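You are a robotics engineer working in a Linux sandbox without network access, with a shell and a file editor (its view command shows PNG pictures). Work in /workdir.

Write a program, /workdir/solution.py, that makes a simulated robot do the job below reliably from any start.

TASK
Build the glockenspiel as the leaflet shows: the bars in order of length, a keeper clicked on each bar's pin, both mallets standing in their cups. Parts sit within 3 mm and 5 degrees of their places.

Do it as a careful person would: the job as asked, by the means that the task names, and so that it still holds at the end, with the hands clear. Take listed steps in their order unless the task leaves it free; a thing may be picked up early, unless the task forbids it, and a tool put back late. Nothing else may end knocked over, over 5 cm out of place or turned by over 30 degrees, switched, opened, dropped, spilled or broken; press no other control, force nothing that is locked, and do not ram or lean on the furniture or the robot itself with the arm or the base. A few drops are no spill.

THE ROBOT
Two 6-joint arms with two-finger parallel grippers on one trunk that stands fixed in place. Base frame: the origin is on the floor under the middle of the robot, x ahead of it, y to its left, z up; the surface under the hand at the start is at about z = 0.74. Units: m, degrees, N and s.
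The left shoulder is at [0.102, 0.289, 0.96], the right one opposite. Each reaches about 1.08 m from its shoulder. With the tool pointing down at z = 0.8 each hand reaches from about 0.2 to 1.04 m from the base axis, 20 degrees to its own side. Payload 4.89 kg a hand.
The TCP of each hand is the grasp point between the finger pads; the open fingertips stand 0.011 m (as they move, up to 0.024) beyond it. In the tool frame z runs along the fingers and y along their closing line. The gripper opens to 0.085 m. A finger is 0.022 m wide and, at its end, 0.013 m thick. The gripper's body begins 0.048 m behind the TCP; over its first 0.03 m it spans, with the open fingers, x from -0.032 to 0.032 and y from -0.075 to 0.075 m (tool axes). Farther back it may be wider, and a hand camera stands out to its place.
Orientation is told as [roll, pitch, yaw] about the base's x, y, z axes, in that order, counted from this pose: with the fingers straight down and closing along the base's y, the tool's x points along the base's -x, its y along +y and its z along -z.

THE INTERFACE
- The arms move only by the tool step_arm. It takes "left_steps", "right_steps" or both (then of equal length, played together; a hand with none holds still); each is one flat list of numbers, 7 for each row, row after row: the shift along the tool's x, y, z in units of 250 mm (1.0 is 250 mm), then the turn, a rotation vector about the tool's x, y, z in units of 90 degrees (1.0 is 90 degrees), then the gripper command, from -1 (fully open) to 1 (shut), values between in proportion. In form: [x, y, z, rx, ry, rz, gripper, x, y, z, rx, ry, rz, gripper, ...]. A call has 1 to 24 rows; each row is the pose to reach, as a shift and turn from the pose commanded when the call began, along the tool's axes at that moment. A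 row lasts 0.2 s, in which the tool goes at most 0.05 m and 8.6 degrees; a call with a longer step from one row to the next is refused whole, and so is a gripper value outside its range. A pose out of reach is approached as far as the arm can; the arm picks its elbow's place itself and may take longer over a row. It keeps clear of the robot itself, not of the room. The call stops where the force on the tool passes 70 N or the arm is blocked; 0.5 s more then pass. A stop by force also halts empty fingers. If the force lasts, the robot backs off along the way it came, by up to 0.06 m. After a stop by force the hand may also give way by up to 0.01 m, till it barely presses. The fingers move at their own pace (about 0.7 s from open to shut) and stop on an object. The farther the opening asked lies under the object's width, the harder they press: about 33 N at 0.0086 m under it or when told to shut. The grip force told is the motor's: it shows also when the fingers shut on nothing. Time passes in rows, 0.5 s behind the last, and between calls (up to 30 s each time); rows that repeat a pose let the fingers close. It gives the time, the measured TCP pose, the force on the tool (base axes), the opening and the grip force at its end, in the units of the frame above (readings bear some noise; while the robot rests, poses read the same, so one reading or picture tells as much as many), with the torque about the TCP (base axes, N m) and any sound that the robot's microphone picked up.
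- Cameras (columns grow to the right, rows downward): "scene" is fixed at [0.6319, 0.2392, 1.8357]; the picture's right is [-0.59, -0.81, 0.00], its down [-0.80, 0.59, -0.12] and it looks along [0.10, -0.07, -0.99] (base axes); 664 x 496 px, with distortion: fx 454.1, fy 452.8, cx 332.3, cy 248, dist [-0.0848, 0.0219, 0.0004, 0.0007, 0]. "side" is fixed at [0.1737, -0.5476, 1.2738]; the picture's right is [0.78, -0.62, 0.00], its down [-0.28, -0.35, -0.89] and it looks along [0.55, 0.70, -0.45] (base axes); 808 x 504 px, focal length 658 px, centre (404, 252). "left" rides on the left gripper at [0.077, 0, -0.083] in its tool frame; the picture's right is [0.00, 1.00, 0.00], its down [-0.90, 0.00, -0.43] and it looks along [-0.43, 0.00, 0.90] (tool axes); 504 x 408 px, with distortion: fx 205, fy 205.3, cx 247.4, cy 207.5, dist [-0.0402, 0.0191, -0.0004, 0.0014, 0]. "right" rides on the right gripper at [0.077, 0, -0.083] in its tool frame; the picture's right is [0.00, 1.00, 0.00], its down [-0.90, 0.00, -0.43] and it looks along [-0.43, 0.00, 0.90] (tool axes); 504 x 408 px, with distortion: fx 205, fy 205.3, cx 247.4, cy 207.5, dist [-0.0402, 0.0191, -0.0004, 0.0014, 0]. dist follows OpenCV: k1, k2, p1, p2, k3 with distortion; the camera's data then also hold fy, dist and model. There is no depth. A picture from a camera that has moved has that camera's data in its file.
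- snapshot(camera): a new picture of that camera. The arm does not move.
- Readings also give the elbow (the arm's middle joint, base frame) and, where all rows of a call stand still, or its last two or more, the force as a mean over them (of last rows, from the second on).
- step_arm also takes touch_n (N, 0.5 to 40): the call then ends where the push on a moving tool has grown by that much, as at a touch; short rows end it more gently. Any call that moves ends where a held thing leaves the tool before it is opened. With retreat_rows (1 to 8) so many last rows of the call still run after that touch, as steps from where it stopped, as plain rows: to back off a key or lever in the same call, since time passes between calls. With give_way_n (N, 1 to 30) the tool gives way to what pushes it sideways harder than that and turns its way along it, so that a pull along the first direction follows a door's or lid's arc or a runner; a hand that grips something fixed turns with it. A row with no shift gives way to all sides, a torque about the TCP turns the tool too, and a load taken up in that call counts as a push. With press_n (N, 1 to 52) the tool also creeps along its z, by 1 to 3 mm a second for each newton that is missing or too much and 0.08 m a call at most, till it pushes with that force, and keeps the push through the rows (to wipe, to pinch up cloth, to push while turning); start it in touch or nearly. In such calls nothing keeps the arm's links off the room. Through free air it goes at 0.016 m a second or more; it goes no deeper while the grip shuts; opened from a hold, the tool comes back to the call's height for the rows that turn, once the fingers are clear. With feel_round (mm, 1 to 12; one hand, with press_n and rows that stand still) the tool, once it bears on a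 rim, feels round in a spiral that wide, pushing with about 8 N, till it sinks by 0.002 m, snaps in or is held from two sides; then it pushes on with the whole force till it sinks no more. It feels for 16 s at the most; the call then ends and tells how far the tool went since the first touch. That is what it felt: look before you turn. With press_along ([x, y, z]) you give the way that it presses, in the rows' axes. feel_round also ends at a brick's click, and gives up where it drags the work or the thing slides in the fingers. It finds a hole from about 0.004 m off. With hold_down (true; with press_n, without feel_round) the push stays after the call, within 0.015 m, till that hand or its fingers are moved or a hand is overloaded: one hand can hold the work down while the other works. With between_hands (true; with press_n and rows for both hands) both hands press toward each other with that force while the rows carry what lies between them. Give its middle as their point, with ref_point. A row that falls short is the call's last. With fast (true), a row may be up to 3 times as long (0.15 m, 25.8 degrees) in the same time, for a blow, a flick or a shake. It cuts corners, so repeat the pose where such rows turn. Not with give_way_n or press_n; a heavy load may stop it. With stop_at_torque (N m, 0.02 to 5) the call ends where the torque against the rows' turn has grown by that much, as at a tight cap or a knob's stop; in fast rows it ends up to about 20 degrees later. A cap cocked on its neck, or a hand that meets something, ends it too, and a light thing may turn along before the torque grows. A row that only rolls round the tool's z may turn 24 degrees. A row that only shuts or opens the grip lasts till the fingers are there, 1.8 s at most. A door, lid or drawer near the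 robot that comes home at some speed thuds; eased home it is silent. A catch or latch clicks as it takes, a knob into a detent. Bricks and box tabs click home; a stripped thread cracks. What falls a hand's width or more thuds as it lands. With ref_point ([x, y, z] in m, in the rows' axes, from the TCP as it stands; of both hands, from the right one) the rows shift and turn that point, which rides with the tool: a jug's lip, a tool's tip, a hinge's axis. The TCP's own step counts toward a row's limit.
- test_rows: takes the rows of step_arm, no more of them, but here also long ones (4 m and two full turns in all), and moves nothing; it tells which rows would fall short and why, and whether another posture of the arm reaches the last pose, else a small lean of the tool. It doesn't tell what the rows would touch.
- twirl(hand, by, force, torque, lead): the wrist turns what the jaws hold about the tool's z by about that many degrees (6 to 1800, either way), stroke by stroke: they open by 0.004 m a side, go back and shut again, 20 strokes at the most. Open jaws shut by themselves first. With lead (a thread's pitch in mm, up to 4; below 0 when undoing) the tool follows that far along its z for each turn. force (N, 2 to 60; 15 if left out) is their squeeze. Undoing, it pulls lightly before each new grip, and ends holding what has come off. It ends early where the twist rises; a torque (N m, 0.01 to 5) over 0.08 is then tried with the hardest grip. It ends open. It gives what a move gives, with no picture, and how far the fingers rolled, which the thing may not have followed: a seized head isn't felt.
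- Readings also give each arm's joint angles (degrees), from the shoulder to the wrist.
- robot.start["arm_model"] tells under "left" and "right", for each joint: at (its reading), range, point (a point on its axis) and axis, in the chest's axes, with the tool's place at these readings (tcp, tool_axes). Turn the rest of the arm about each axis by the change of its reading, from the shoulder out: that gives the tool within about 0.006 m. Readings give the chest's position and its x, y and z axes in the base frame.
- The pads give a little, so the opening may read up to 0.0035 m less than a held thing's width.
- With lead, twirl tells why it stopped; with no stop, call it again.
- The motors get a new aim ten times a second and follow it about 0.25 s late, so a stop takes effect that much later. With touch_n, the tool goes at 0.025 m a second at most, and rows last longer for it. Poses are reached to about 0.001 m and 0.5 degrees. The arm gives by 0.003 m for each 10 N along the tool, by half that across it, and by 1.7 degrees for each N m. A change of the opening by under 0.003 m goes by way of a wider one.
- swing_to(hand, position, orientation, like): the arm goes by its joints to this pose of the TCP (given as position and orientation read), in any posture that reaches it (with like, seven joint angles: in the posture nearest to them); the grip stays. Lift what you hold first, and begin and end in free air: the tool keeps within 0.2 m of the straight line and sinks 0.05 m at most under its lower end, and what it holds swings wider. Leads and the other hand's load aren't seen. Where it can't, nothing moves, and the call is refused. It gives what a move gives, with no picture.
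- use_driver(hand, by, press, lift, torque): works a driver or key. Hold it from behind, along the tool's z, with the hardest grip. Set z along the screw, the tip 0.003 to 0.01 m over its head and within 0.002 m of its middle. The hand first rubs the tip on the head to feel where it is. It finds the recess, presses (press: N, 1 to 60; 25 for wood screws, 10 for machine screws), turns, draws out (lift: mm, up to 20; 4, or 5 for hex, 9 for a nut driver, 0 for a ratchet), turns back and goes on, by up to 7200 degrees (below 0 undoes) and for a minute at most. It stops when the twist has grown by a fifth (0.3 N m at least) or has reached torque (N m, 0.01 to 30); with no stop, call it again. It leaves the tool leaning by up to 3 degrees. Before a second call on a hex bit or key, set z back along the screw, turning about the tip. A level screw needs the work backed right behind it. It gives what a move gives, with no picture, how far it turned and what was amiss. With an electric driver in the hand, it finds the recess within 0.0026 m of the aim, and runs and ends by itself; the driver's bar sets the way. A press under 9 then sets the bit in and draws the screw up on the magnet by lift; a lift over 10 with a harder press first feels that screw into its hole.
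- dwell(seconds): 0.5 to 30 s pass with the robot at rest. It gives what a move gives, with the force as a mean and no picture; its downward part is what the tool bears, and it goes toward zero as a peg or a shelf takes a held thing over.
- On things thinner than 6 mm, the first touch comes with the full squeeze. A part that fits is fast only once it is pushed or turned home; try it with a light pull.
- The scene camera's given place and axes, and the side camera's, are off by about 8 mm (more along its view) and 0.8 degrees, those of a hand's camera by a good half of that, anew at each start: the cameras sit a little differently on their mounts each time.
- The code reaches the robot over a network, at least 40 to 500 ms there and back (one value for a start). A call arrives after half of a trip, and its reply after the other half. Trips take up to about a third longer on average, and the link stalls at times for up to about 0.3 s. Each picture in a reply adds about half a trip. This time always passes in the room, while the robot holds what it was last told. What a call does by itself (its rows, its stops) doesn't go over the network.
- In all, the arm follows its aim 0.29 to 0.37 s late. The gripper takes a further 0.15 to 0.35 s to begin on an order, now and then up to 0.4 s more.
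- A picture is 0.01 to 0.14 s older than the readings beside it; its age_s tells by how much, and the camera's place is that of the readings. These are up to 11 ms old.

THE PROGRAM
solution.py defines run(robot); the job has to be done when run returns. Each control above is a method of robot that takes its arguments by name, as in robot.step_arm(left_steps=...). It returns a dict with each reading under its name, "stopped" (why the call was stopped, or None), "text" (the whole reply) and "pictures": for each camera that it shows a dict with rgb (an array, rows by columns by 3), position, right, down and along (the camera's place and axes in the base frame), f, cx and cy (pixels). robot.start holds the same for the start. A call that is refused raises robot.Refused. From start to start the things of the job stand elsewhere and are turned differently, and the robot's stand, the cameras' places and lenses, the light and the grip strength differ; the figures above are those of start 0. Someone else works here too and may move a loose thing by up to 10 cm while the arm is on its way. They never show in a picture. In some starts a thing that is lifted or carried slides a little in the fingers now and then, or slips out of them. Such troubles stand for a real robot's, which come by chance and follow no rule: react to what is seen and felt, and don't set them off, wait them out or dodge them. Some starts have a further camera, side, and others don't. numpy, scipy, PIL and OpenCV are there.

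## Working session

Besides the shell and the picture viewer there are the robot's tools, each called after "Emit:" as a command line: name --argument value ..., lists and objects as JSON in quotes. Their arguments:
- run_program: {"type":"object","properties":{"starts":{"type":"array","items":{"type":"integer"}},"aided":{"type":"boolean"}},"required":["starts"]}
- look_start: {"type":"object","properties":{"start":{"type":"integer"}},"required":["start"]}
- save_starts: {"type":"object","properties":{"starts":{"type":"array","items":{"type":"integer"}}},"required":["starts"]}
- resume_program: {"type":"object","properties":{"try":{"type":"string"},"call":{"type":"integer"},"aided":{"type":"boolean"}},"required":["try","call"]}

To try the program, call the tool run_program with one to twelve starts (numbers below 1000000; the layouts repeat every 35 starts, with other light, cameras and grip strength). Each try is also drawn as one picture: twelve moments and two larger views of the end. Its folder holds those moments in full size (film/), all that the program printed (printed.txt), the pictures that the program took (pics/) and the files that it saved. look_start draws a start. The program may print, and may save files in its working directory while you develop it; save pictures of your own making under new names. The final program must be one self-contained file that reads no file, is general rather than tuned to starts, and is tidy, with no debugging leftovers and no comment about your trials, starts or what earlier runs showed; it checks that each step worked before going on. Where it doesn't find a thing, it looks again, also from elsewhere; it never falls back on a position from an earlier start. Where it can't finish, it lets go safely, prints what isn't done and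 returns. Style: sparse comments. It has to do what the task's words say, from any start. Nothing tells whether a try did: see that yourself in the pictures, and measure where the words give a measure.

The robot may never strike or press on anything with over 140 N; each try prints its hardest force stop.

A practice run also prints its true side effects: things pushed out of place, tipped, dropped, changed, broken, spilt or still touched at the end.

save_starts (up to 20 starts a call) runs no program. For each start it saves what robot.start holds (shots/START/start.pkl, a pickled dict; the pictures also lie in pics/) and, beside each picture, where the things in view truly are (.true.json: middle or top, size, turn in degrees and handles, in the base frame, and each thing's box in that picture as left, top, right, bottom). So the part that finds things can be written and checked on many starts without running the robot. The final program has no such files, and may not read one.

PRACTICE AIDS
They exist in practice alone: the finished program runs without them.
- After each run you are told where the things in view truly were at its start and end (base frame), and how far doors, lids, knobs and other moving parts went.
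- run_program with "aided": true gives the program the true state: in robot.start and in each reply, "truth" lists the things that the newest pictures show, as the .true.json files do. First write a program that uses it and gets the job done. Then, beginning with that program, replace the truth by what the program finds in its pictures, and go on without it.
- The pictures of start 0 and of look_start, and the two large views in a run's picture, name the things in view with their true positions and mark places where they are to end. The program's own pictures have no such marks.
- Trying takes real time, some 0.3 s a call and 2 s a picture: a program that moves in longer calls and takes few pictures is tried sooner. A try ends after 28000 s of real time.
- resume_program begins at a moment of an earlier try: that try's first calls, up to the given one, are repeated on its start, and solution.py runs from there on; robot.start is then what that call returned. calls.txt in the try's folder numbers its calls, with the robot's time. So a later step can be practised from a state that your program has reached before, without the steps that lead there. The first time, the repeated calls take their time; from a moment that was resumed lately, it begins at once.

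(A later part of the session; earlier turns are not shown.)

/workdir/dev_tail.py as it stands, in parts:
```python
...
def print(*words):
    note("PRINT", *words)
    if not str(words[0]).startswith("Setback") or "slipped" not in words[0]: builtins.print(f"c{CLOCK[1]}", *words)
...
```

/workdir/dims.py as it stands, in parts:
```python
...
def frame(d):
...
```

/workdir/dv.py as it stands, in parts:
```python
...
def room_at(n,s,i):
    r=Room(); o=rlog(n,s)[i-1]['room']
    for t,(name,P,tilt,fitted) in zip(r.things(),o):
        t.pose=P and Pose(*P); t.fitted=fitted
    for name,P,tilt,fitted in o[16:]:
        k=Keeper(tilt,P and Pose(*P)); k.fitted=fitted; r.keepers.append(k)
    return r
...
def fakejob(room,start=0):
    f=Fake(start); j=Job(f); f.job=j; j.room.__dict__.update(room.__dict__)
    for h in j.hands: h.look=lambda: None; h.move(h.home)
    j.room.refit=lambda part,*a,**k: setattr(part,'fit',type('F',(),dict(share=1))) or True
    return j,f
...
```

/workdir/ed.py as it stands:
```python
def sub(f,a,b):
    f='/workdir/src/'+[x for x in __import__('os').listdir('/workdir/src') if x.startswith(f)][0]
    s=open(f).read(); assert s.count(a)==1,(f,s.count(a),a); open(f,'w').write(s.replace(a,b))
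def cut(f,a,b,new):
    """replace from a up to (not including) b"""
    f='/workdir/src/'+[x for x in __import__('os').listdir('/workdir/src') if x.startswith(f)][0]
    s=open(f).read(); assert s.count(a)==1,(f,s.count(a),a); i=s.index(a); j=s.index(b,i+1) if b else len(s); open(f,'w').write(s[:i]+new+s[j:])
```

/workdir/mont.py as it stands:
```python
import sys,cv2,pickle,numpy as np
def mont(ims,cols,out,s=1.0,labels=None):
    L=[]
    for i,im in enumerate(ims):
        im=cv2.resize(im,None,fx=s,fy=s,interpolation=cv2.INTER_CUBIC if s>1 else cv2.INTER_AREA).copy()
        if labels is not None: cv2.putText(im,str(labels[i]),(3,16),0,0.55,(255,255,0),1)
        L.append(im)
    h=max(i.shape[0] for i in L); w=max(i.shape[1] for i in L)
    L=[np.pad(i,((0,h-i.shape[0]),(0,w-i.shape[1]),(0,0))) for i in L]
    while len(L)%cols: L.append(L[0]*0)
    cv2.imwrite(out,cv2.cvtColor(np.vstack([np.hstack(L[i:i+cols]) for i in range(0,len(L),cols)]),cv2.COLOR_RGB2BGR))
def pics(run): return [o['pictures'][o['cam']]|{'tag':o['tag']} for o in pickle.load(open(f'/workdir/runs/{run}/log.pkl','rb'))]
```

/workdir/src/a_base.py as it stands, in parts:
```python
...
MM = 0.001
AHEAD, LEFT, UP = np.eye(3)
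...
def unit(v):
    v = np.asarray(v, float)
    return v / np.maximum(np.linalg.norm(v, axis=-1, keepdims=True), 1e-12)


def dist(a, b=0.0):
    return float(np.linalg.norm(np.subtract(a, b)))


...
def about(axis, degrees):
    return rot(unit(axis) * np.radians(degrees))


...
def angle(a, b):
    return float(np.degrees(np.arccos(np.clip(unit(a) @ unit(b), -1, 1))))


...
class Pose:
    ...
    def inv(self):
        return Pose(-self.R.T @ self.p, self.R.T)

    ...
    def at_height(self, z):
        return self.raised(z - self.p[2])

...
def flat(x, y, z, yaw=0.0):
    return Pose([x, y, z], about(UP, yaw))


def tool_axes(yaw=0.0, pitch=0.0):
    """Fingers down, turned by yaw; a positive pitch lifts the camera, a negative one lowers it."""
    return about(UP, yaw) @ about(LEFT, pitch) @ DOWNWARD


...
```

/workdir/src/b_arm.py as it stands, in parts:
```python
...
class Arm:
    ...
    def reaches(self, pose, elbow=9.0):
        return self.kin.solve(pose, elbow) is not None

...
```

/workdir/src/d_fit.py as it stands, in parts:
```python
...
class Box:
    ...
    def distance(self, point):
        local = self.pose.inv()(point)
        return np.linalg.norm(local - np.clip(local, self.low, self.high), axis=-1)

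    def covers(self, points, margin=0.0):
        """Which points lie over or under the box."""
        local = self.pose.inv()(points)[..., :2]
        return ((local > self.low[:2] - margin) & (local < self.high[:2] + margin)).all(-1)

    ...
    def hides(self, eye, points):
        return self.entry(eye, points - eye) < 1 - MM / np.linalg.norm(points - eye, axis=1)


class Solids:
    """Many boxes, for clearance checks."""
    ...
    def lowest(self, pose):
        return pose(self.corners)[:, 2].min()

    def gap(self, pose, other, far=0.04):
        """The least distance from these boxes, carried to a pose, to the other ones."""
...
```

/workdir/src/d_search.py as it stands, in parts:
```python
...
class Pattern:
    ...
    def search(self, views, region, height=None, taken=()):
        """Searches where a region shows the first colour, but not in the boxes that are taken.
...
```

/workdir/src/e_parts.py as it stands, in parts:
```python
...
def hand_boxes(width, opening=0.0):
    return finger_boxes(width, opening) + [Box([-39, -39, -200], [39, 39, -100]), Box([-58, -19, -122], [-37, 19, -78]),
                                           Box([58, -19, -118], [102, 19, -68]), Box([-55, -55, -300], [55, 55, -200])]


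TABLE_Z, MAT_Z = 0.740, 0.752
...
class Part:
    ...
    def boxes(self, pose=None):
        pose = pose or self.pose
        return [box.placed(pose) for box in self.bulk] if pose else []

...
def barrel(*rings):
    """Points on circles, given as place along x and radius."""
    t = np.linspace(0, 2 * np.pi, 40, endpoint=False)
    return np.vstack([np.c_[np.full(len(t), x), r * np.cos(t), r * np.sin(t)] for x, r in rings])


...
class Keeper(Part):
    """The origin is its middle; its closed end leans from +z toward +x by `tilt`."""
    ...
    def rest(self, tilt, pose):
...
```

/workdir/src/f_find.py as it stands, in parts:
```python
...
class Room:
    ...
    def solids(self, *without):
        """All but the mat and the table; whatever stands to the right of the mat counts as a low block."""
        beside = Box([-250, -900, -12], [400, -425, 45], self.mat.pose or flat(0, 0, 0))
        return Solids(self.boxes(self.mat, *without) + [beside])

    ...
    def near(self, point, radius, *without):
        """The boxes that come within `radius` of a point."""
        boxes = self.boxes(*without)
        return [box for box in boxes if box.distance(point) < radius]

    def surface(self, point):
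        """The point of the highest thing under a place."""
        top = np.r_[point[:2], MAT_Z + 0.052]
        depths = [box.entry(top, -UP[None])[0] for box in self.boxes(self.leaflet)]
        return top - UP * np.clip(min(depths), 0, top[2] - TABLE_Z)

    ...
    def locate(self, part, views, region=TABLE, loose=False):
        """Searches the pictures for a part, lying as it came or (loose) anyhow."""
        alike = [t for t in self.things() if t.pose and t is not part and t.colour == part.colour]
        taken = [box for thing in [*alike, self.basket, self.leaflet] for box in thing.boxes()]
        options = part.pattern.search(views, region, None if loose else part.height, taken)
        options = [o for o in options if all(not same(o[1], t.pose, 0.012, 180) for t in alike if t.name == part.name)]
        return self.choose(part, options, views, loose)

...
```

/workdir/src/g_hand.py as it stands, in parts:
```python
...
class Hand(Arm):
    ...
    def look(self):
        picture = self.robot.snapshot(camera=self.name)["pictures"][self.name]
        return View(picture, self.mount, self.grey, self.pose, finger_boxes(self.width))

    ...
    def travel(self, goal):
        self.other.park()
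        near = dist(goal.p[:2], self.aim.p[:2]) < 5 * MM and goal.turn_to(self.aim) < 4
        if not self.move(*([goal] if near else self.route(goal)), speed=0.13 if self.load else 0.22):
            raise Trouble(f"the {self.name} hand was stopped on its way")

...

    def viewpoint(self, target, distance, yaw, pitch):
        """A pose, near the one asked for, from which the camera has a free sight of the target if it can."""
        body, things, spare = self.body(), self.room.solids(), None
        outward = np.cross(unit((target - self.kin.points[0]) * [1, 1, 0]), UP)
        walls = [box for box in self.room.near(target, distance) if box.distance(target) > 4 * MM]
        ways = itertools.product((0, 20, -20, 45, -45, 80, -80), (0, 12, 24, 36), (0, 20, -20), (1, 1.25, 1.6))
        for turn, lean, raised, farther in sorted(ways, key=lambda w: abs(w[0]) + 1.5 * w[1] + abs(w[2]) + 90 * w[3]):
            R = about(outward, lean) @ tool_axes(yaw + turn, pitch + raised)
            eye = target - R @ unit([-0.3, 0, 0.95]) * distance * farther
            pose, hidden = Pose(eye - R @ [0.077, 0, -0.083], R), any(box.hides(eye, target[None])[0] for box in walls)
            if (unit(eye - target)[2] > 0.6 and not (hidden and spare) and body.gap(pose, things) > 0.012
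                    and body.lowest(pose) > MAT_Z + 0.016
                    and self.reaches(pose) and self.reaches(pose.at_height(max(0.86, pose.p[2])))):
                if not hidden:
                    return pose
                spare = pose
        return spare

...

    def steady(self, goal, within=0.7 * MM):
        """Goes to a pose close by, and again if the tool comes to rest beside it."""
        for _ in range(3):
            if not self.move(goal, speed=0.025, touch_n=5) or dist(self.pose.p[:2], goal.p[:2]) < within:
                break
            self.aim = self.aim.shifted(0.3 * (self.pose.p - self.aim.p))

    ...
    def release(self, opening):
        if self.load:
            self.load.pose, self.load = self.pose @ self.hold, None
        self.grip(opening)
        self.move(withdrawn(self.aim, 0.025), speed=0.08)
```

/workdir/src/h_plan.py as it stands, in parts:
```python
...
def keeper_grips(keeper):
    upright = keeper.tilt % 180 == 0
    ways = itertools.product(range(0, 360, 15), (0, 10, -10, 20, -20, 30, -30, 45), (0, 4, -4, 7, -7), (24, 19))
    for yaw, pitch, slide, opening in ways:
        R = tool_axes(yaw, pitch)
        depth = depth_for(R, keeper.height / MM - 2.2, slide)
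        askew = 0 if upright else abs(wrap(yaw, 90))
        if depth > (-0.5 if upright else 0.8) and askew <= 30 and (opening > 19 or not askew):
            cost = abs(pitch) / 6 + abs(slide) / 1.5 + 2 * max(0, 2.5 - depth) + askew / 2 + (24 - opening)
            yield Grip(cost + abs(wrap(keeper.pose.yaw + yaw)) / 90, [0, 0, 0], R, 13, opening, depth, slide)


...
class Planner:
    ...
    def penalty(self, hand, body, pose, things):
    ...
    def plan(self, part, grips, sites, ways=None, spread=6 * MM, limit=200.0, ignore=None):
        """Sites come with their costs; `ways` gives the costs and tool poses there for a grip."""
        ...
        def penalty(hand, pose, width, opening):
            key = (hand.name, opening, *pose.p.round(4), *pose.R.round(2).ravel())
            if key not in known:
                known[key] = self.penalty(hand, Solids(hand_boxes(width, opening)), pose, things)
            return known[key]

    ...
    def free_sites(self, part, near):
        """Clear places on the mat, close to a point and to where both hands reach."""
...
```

View /workdir/my/a.png

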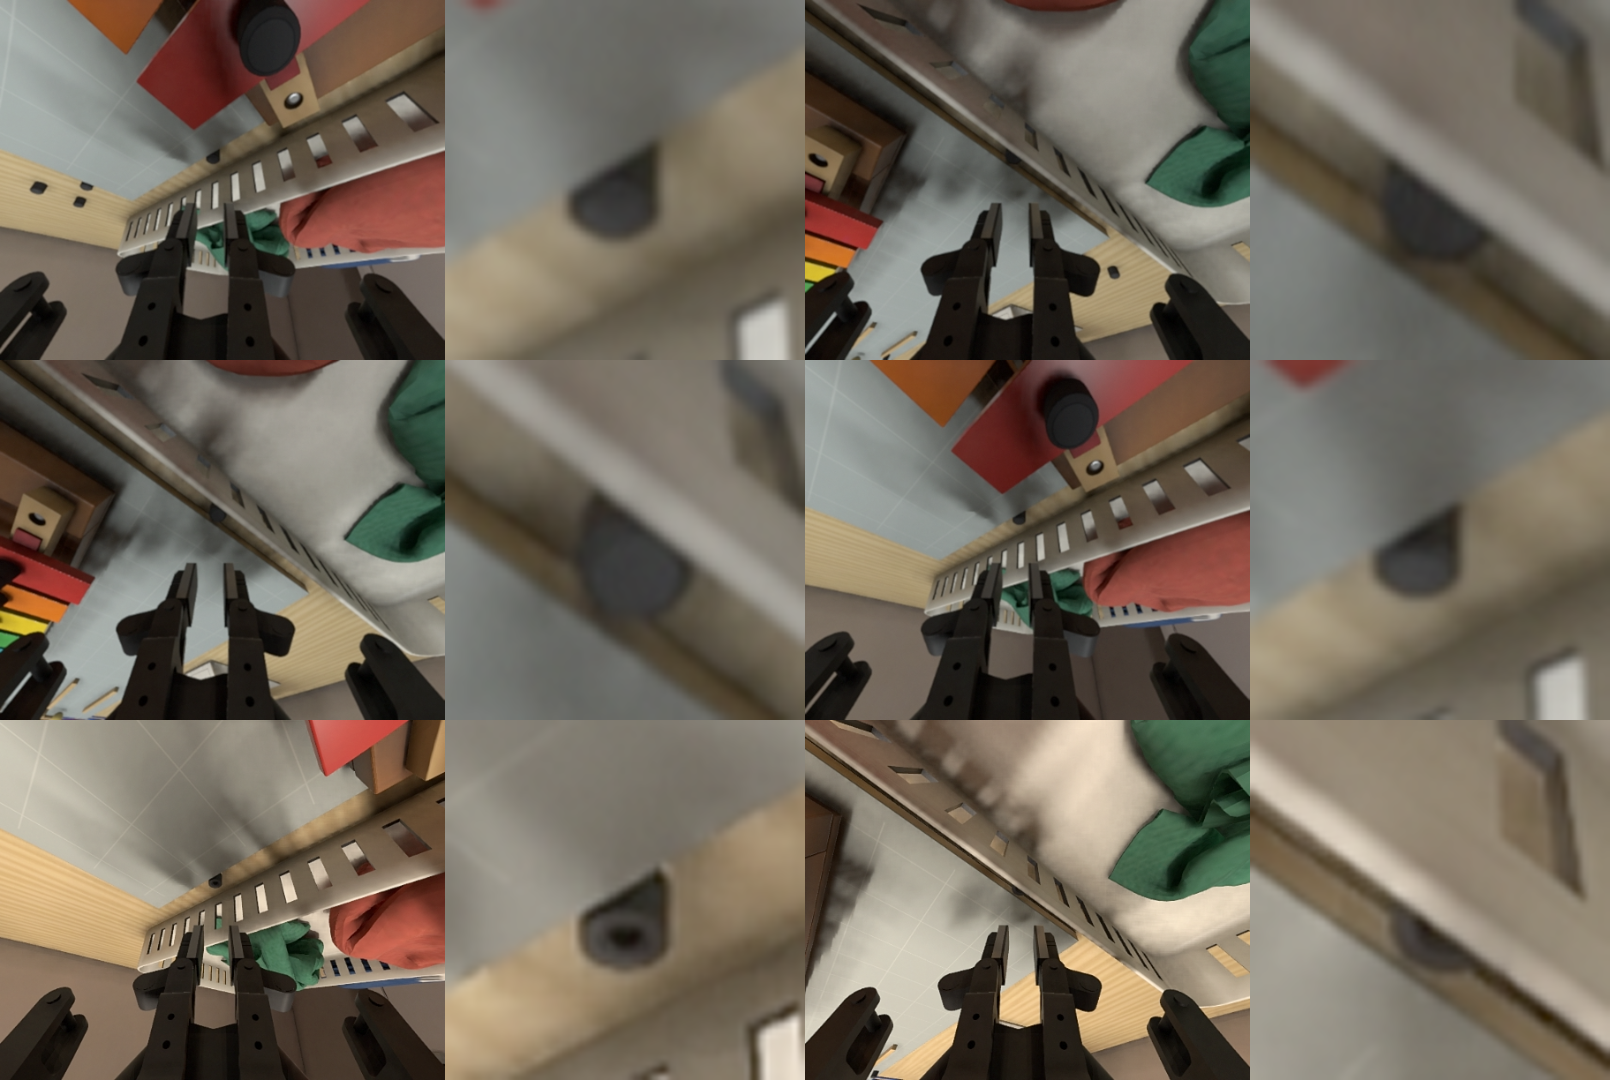

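```bash
cd /workdir && cat > e.py <<'E'
from ed import *
cut('g_','    def viewpoint(self','    def steady(','''    def viewpoint(self, target, distance, yaw, pitch, used):
        """A pose near the one asked for, with as free a sight of the target as can be had, unlike those used."""
        body, things, options = self.body(), self.room.solids(), []
        outward = np.cross(unit((target - self.kin.points[0]) * [1, 1, 0]), UP)
        walls = [box for box in self.room.near(target, distance) if box.distance(target) > 4 * MM]
        points = target + np.vstack([barrel((0, 8))[::5, [1, 2, 0]], -3 * UP]) * MM
        points = points[[all(box.distance(point) > 0 for box in walls) for point in points]]
        ways = itertools.product((0, 20, -20, 45, -45, 80, -80), (0, 12, 24, 36), (0, 20, -20), (1, 1.25, 1.6))
        for turn, lean, raised, farther in ways:
            R = about(outward, lean) @ tool_axes(yaw + turn, pitch + raised)
            sight = R @ unit([-0.3, 0, 0.95])
            if sight[2] < -0.6:
                alike = sum(max(0.0, 25 - angle(sight, pose.R @ [-0.3, 0, 0.95])) for pose in used)
                cost = abs(turn) + 1.5 * lean + abs(raised) + 90 * farther + 3 * alike
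                options.append((cost, target - sight * distance * farther, R))
        eyes = np.repeat([eye for _, eye, _ in options], len(points), axis=0)
        hidden = np.zeros(len(eyes), bool)
        for box in walls:
            hidden |= box.hides(eyes, np.tile(points, (len(options), 1)))
        costs = [cost for cost, _, _ in options] + 35 * hidden.reshape(len(options), -1).sum(1)
        for _, eye, R in (options[i] for i in np.argsort(costs)):
            pose = Pose(eye - R @ [0.077, 0, -0.083], R)
            if (body.gap(pose, things) > 0.012 and body.lowest(pose) > MAT_Z + 0.016
                    and self.reaches(pose) and self.reaches(pose.at_height(max(0.86, pose.p[2])))):
                return pose
        return None

    def watch(self, target, distance, *angles):
        """Pictures of a place, from each (yaw, pitch) that can be had."""
        poses, views = [], []
        for yaw, pitch in angles:
            poses += filter(None, [self.viewpoint(np.array(target), distance, yaw, pitch, poses)])
        while poses:
            poses.sort(key=self.aim.turn_to)
            self.travel(poses.pop(0))
            views.append(self.look())
        return views

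''')
sub('h_','askew <= 30 and (opening','(opening')
sub('h_','askew / 2 + (24','askew ** 2 / 60 + (24')
sub('f_','''        options = part.pattern.search(views, region, None if loose else part.height, taken)
''','''        options = [o for height in [part.height, None][:1 + loose] for o in part.pattern.search(views, region, height, taken)]
''')
E
python3 e.py; cat > t.py <<'E'
from dv import *
np.set_printoptions(precision=2)
r=room_at(21,8,70); j,f=fakejob(r,8); r=j.room; h=j.hands[1]; h.opening=0.019; h.width=0.019
p=np.array([0.835,0.478,0.746]); k=min(r.keepers,key=lambda k:dist(k.pose.p,p)); k.rest(0,Pose(p))
for tgt in (p,[0.98,0.419,0.746],[0.80,0.39,0.758]):
  used=[]
  for a in ((-50,-10),(50,-10)):
    t=time.time(); P=h.viewpoint(np.array(tgt),0.135,*a,used); used.append(P); print(P,(P([0.077,0,-0.083])-tgt)/MM,round(time.time()-t,2))
t=time.time(); print(j.planner.plan(k,list(keeper_grips(k)),j.planner.free_sites(k,p),keeper_ways,0.01),j.planner.cost,time.time()-t)
E
python3 t.py
cat > t8.py <<'E'
from dv import *
import multiprocessing as mp
r=room_at(21,8,70); j,f=fakejob(r,8); r=j.room; r.keepers[:]=[k for k in r.keepers if k.fitted]
F=r.frame.pose; M=r.mat.pose
def job(a):
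    x,y,tilt,yaw=a; k=Keeper(tilt,None); top=r.surface(np.array([x,y,0]))
    z=MAT_Z if r.mat.boxes()[0].covers(np.array([x,y,0])) else TABLE_Z
    k.pose=flat(x,y,z+k.height,yaw)
    if Solids(k.boxes()).gap(Pose(UP*MM),Solids(r.boxes()))<0: return '#'
    G=sorted(keeper_grips(k),key=lambda g:g.cost); th=r.solids()
    for g in G:
        body=Solids(hand_boxes(g.width,g.opening))
        if any(j.planner.penalty(h,body,k.pose@g.tool,th)<99 for h in j.hands[::-1]): return '.' if g.cost<10 else 'o'
    return 'X'
with mp.Pool(2) as P:
  for name,pts in (('back of frame',[[F([x,y,0])[:2] for x in np.arange(0.074,0.105,0.005)] for y in (0.15,0.115,0.05,-0.05,-0.12,-0.18)]),
    ('gap',[[M([x,y,0])[:2] for y in np.arange(0.374,0.412,0.005)] for x in (-0.08,0.03,0.12)]),
    ('back',[[M([x,y,0])[:2] for x in np.arange(0.174,0.26,0.008)] for y in (-0.2,0,0.25)])):
    print(name)
    for row in pts: print('  ',*[''.join(P.map(job,[(*p,tilt,yaw) for p in row])) for tilt,yaw in ((0,0),(90,0),(90,45),(90,90))],flush=True)
print(M.inv()@r.leaflet.pose)
E
OMP_NUM_THREADS=1 timeout 550 python3 t8.py
```

```text
<[860.3 447.9 818.2] [-50.  10.  -0.]> [-14.21  16.93 167.3 ] 0.06
<[828.8 470.7 869.2] [ 50. -10.  -0.]> [-64.17 -76.47 191.55] 0.08
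<[997.9 397.7 797.4] [-50. -10.   0.]> [-40.1   47.79 119.72] 0.06
<[997.9 440.3 797.4] [ 50. -10.  -0.]> [-40.1  -47.79 119.72] 0.07
<[828.1 356.5 796.7] [-50.  10.  -0.]> [-11.36  13.54 133.84] 0.07
<[828.1 423.5 796.7] [50. 10.  0.]> [-11.36 -13.54 133.84] 0.07
<dv.Plan object at 0x7f921bfc82f0> 21.062686947427487 2.0218381881713867
back of frame
   Xo..... Xoo.... #o..... Xoo....
   XXXX... XXXX... #XXXoo. XXXX...
   XXo.... XXX.... #XXoo.. XXX....
   ....... ....... #oo.... .......
   ....... ....... #o..... .......
   ....... ....... #o..... .......
gap
   .#...### .#...### o#ooo### .#...###
   .#...### .#...### .#ooo### .#...###
   .#...### .#...### .#ooo### .#...###
back
   .X...###### .X..o###### .#ooo###### .X..o######
   .X...###### .X..o###### .#ooo###### .X..o######
   ........... ........... .#o......oo ...........
<[216.1 -48.5 -12. ] [-0.3  0.   0. ]>
```

```bash
cd /workdir && wc -l src/*.py && cat src/a_base.py src/b_arm.py src/c_view.py
```

```text
   119 src/a_base.py
   128 src/b_arm.py
   104 src/c_view.py
   261 src/d_fit.py
    86 src/d_search.py
   180 src/e_parts.py
   299 src/f_find.py
   155 src/g_hand.py
   218 src/h_plan.py
   494 src/i_job.py
  2044 total
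"""Builds the glockenspiel: two rails, eight bars, eight keepers, two mallets."""
import collections
import itertools

import cv2
import numpy as np
from scipy.optimize import least_squares
from scipy.spatial.transform import Rotation

MM = 0.001
AHEAD, LEFT, UP = np.eye(3)
DOWNWARD = np.diag([-1.0, 1.0, -1.0])


class Trouble(Exception):
    """A step did not work."""


# ---------------------------------------------------------------- geometry

def unit(v):
    v = np.asarray(v, float)
    return v / np.maximum(np.linalg.norm(v, axis=-1, keepdims=True), 1e-12)


def dist(a, b=0.0):
    return float(np.linalg.norm(np.subtract(a, b)))


def rot(vector):
    return cv2.Rodrigues(np.array(vector, float))[0]


def rotvec(R):
    return Rotation.from_matrix(R).as_rotvec()


def about(axis, degrees):
    return rot(unit(axis) * np.radians(degrees))


def between(a, b):
    """Rotation vector of the shortest turn from direction a to direction b."""
    a, b = unit(a), unit(b)
    c = np.cross(a, b)
    if dist(c) < 1e-9 and a @ b < 0:
        return np.pi * unit(np.cross(a, [0.6, 0.8, 0.0]))
    return unit(c) * np.arctan2(dist(c), a @ b)


def angle(a, b):
    return float(np.degrees(np.arccos(np.clip(unit(a) @ unit(b), -1, 1))))


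def wrap(degrees, period=360.0):
    return (degrees + period / 2) % period - period / 2


def bearing(v):
    return float(np.degrees(np.arctan2(v[1], v[0])))


class Pose:
    def __init__(self, p=(0, 0, 0), R=np.eye(3)):
        self.p, self.R = np.array(p, float), np.array(R, float)

    def __matmul__(self, other):
        return Pose(self.R @ other.p + self.p, self.R @ other.R)

    def __call__(self, points):
        return np.asarray(points, float) @ self.R.T + self.p

    def inv(self):
        return Pose(-self.R.T @ self.p, self.R.T)

    def shifted(self, by):
        return Pose(self.p + by, self.R)

    def raised(self, by):
        return self.shifted(UP * by)

    def at_height(self, z):
        return self.raised(z - self.p[2])

    def nudged(self, x):
        """Shifted by x[:3] and turned by x[3:] in its own axes."""
        return self @ Pose(x[:3], rot(x[3:6]))

    def turn_to(self, other):
        return float(np.degrees(dist(rotvec(self.R.T @ other.R))))

    @property
    def yaw(self):
        return bearing(self.R[:, 0])

    @property
    def tilt(self):
        return angle(self.R[:, 2], UP)


def flat(x, y, z, yaw=0.0):
    return Pose([x, y, z], about(UP, yaw))


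def tool_axes(yaw=0.0, pitch=0.0):
    """Fingers down, turned by yaw; a positive pitch lifts the camera, a negative one lowers it."""
    return about(UP, yaw) @ about(LEFT, pitch) @ DOWNWARD


def withdrawn(tool, by):
    """The tool moved upward in the plane of its pads."""
    closing = tool.R[:, 1]
    return tool.shifted(by * unit(UP - closing[2] * closing))


def same(a, b, shift=0.5 * MM, turn=0.5):
    return dist(a.p, b.p) < shift and a.turn_to(b) < turn


# ---------------------------------------------------------------- arms

class Kinematics:
    JOINTS = [0, 1, 3, 4, 5, 6]

    def __init__(self, model, chest):
        pick = lambda key: np.array(model[key], float)[self.JOINTS]
        self.zero, self.limits = pick("at"), pick("range")
        self.points, self.axes = chest(pick("point")), unit(pick("axis")) @ chest.R.T
        axes = np.array(model["tool_axes"], float).T
        self.tool = chest @ Pose(model["tcp"], Rotation.from_matrix(axes).as_matrix())

    def forward(self, q):
        T, points, axes = Pose(), [], []
        for turn, point, axis in zip(np.radians(q - self.zero), self.points, self.axes):
            points.append(T(point))
            axes.append(T.R @ axis)
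            R = rot(axis * turn)
            T = T @ Pose(point - R @ point, R)
        return T @ self.tool, np.array(points), np.array(axes)

    def solve(self, goal, elbow=9.0):
        """Joint angles for a pose with the elbow up, or None."""
        q = self.zero.copy()
        out = goal.p - 0.24 * goal.R[:, 2] - self.points[0]
        if dist(out) > 0.94:
            return None
        swing = wrap(bearing(out) - bearing(self.tool.p - self.points[0]))
        q[0] += swing * self.axes[0, 2]
        for step in range(40):
            T, points, axes = self.forward(q)
            if step == 0:
                spin = rotvec(T.R.T @ rot(between(goal.R[:, 2], T.R[:, 2])) @ goal.R)[2]
                q[5] += np.degrees(spin) * np.sign(axes[5] @ T.R[:, 2])
                continue
            error = np.r_[goal.p - T.p, 0.3 * rotvec(goal.R @ T.R.T)]
            if dist(error) < 3e-4:
                q[5] = wrap(q[5])
                inside = (q > self.limits[:, 0] + 4).all() and (q < self.limits[:, 1] - 4).all()
                return q if inside and q[2] > elbow and 20 < q[4] < 160 else None
            J = np.vstack([np.cross(axes, T.p - points).T, 0.3 * axes.T])
            change = np.degrees(J.T @ np.linalg.solve(J @ J.T + 2e-5 * np.eye(6), error))
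            q += change * min(1.0, 25.0 / np.abs(change).max())
            q[2] = max(q[2], 3.0)
        return None


class Arm:
    FULL = 0.085

    def __init__(self, robot, name):
        self.robot, self.name = robot, name
        start = robot.start
        chest = Pose(start["chest position"], np.array(start["chest axes"], float).T)
        self.kin = Kinematics(start["arm_model"][name], chest)
        self.side = 1 if name == "left" else -1
        self.bias = np.zeros(3)
        self.note(start)
        self.aim = self.pose
        self.opening = self.FULL if self.width > 0.08 else self.width

    def note(self, reply):
        read = lambda key: reply[f"{self.name}_{key}"]
        R = Rotation.from_euler("xyz", read("orientation"), degrees=True).as_matrix() @ DOWNWARD
        self.pose = Pose(read("position") + self.bias, R)
        self.force = np.array(read("force"), float)
        self.width, self.squeeze = read("gripper_width"), read("finger_force")
        self.joints = np.array(read("joint angles"), float)[Kinematics.JOINTS]
        self.stopped, self.text = reply["stopped"], reply["text"]

    def reaches(self, pose, elbow=9.0):
        return self.kin.solve(pose, elbow) is not None

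    def _heading(self, pose, q):
        """Lean and yaw of the tool, the yaw unwrapped as the wrist has to turn."""
        lean = between(-UP, pose.R[:, 2])
        yaw = bearing((rot(lean).T @ pose.R @ DOWNWARD)[:, 0])
        wrist = self.side * (q[5] - q[0])
        return np.r_[lean, np.radians(wrist + wrap(yaw - wrist))]

    def path(self, stops, speed=0.2, turning=38.0, ease=True):
        """The rows from the commanded pose through the stops, slowing down at the end."""
        rows, here = [], self.aim
        heading = self._heading(here, self.joints)
        for stop in stops:
            q = self.kin.solve(stop, 4)
            if q is None:
                raise Trouble(f"the {self.name} hand does not reach {stop.p.round(3)}")
            goal = self._heading(stop, q)
            turn = np.degrees(dist(goal[:3], heading[:3]) + abs(goal[3] - heading[3]))
            n = int(np.ceil(5 * max(dist(stop.p, here.p) / speed, turn / turning, 0.01)))
            shares = list(np.arange(1, n + 1) / n)
            if ease and stop is stops[-1] and (dist(stop.p, here.p) / n > 8 * MM or turn / n > 2):
                shares[-1:] = [1 - 0.35 / n, 1 - 0.08 / n, 1.0]
            for s in shares:
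                h = heading + s * (goal - heading)
                rows.append(Pose(here.p + s * (stop.p - here.p), rot(h[:3]) @ rot(UP * h[3]) @ DOWNWARD))
            here, heading = stop, goal
        return rows

    def play(self, rows, **options):
        """Runs the rows; False if the call ended early."""
        grip = float(np.clip(1 - 2 * self.opening / self.FULL, -1, 1))
        while rows:
            part, rows, steps = rows[:24], rows[24:], []
            for row in part:
                change = self.aim.inv() @ row
                steps += [*(change.p / 0.25), *(rotvec(change.R) / (np.pi / 2)), grip]
            self.note(self.robot.step_arm(**{f"{self.name}_steps": [float(s) for s in steps]}, **options))
            self.aim = part[-1]
            if self.stopped or "out of reach" in self.text or "press_n" in options:
                self.aim = self.pose
                return False
        # The commanded pose is not told; in free air the readings scatter about it.
        off = self.aim.inv() @ self.pose
        if dist(self.force) < 3:
            share = 1.0 if dist(off.p) > 5 * MM else 0.25
            self.aim = self.aim.nudged(share * np.r_[off.p, rotvec(off.R)])
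        return True

    def move(self, *stops, speed=0.2, turning=38.0, **options):
        return self.play(self.path(stops, speed, turning), **options)

    def grip(self, opening):
        self.opening = opening
        self.play([self.aim])


# ---------------------------------------------------------------- pictures

# Hue, its tolerance, range of saturation, range of brightness; all relative to the grey mat.
COLOURS = {
    "red": (0, 6, 0.28, 2, 0.5, 9), "orange": (22, 7, 0.3, 2, 1.15, 9), "yellow": (48, 6, 0.4, 2, 0.7, 9),
    "green": (122, 16, 0.16, 2, 0.35, 9), "teal": (182, 12, 0.25, 2, 0.5, 9), "blue": (228, 12, 0.25, 2, 0.45, 9),
    "purple": (280, 14, 0.2, 2, 0.45, 9), "white": (0, 180, -1, 0.13, 1.55, 99), "grey": (0, 180, -1, 0.07, 0.55, 9),
    "pale": (0, 180, -1, 0.17, 0.5, 9), "black": (0, 180, -1, 0.2, 0.01, 0.48), "brown": (18, 6, 0.2, 0.56, 0.3, 1.05),
    "wood": (33, 6, 0.22, 0.52, 0.5, 9), "straw": (45, 5, 0.33, 0.6, 0.7, 9),
}


def within(x, low, high, soft):
    return np.exp(-(np.maximum(np.maximum(low - x, x - high), 0) / soft) ** 2)


class View:
    """One picture; `mount` corrects the camera's given pose."""

    def __init__(self, picture, mount=Pose(), grey=(150, 150, 150), tool=None, fingers=()):
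        self.rgb = np.asarray(picture["rgb"], np.float32)
        axes = np.column_stack([picture["right"], picture["down"], picture["along"]])
        self.given = Pose(picture["position"], Rotation.from_matrix(axes).as_matrix())
        self.focal = np.array([picture["f"], picture.get("fy", picture["f"])], float)
        self.centre = np.array([picture["cx"], picture["cy"]], float)
        self.lens = np.array(picture.get("dist", np.zeros(5)), float)
        self.size = np.array(self.rgb.shape[1::-1])
        self.tool, self.fingers = tool, fingers
        self.adjust(mount, grey)

    def adjust(self, mount, grey):
        self.mount, self.grey, self.maps = mount, np.array(grey, np.float32), {}
        blind = np.zeros(self.rgb.shape[:2], np.uint8)
        for box in self.fingers:
            hull = cv2.convexHull(np.round(self.project(self.tool(box.corners()))).astype(np.int32))
            cv2.fillConvexPoly(blind, hull, 1)
        self.blind = cv2.dilate(blind, np.ones((5, 5), np.uint8))

    @property
    def pose(self):
        return self.given @ self.mount

    def pixels(self, local):
        z = np.maximum(local[..., 2], 1e-4)
        x, y = np.clip(local[..., 0] / z, -2, 2), np.clip(local[..., 1] / z, -2, 2)
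        k1, k2, p1, p2, k3 = self.lens
        r2 = x * x + y * y
        g = 1 + r2 * (k1 + r2 * (k2 + r2 * k3))
        bent = [x * g + 2 * p1 * x * y + p2 * (r2 + 2 * x * x), y * g + p1 * (r2 + 2 * y * y) + 2 * p2 * x * y]
        return np.stack(bent, -1) * self.focal + self.centre

    def project(self, points):
        return self.pixels(self.pose.inv()(points))

    def rays(self, pixels):
        K = np.array([[self.focal[0], 0, self.centre[0]], [0, self.focal[1], self.centre[1]], [0, 0, 1]])
        xy = cv2.undistortPoints(np.array(pixels, float).reshape(-1, 1, 2), K, self.lens)[:, 0]
        return unit(np.c_[xy, np.ones(len(xy))] @ self.pose.R.T)

    def on_plane(self, pixels, z):
        rays, eye = self.rays(pixels), self.pose.p
        return eye + rays * ((z - eye[2]) / np.minimum(rays[:, 2], -1e-3))[:, None]

    def colours(self, pixels, image=None):
        image = self.rgb if image is None else image
        xy = np.asarray(pixels, np.float32).reshape(-1, 2)
        padded = np.resize(xy, (len(xy) // 512 + 1, 512, 2))
        out = cv2.remap(image, padded, None, cv2.INTER_LINEAR, borderMode=cv2.BORDER_REPLICATE)
        return out.reshape(-1, *image.shape[2:])[:len(xy)].reshape(np.shape(pixels)[:-1] + image.shape[2:])

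    def shows(self, pixels, margin=3):
        inside = ((pixels > margin) & (pixels < self.size - 1 - margin)).all(-1)
        i = np.clip(np.round(pixels), 0, self.size - 1).astype(int)
        return inside & (self.blind[i[..., 1], i[..., 0]] == 0)

    def likeness(self, colour):
        """Per pixel: how well it has that colour, and whether it shows the room at all."""
        if colour not in self.maps:
            r, g, b = cv2.split(cv2.GaussianBlur(self.rgb, (0, 0), 0.7) / self.grey)
            u, v, bright = r - (g + b) / 2, 0.866 * (g - b), np.maximum(np.maximum(r, g), b) + 0.01
            hue, off, dull, vivid, dark, light = COLOURS[colour]
            like = within(wrap(np.degrees(np.arctan2(v, u)) - hue), -off, off, 5)
            like *= within(np.hypot(u, v) / bright, dull, vivid, 0.07)
            if colour == "white":  # told from grey by its surroundings, which share its light
                grey = like * (bright > 0.55) + 1e-3
                bright = (bright * cv2.blur(grey, (121, 121)) / cv2.blur(grey * bright, (121, 121))) ** 2.5
            like *= within(np.log(bright), np.log(dark), np.log(light), 0.2)
            seen = np.pad(self.blind[1:-1, 1:-1] == 0, 1)
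            self.maps[colour] = np.dstack([like * seen, seen]).astype(np.float32)
        return self.maps[colour]


def mat_grey(views):
    """The commonest dull colour on the table."""
    floor = np.mgrid[0.55:0.95:0.005, -0.35:0.45:0.005, MAT_Z:MAT_Z + 0.001].reshape(3, -1).T
    colours = np.vstack([v.colours(px[v.shows(px)]) for v in views for px in [v.project(floor)]]) + 1
    tint = np.log(colours[:, [0, 2]] / colours[:, [1]])
    dull = (np.abs(tint[:, 0] - tint[:, 1]) < 0.33) & (np.abs(tint).max(1) < 0.22) & (colours[:, 1] > 60)
    tint, colours = tint[dull], colours[dull]
    trials = tint[::len(tint) // 200 + 1]
    near = np.linalg.norm(trials[:, None] - tint, axis=2) < 0.025
    return np.median(colours[near[near.sum(1).argmax()]], axis=0)
```

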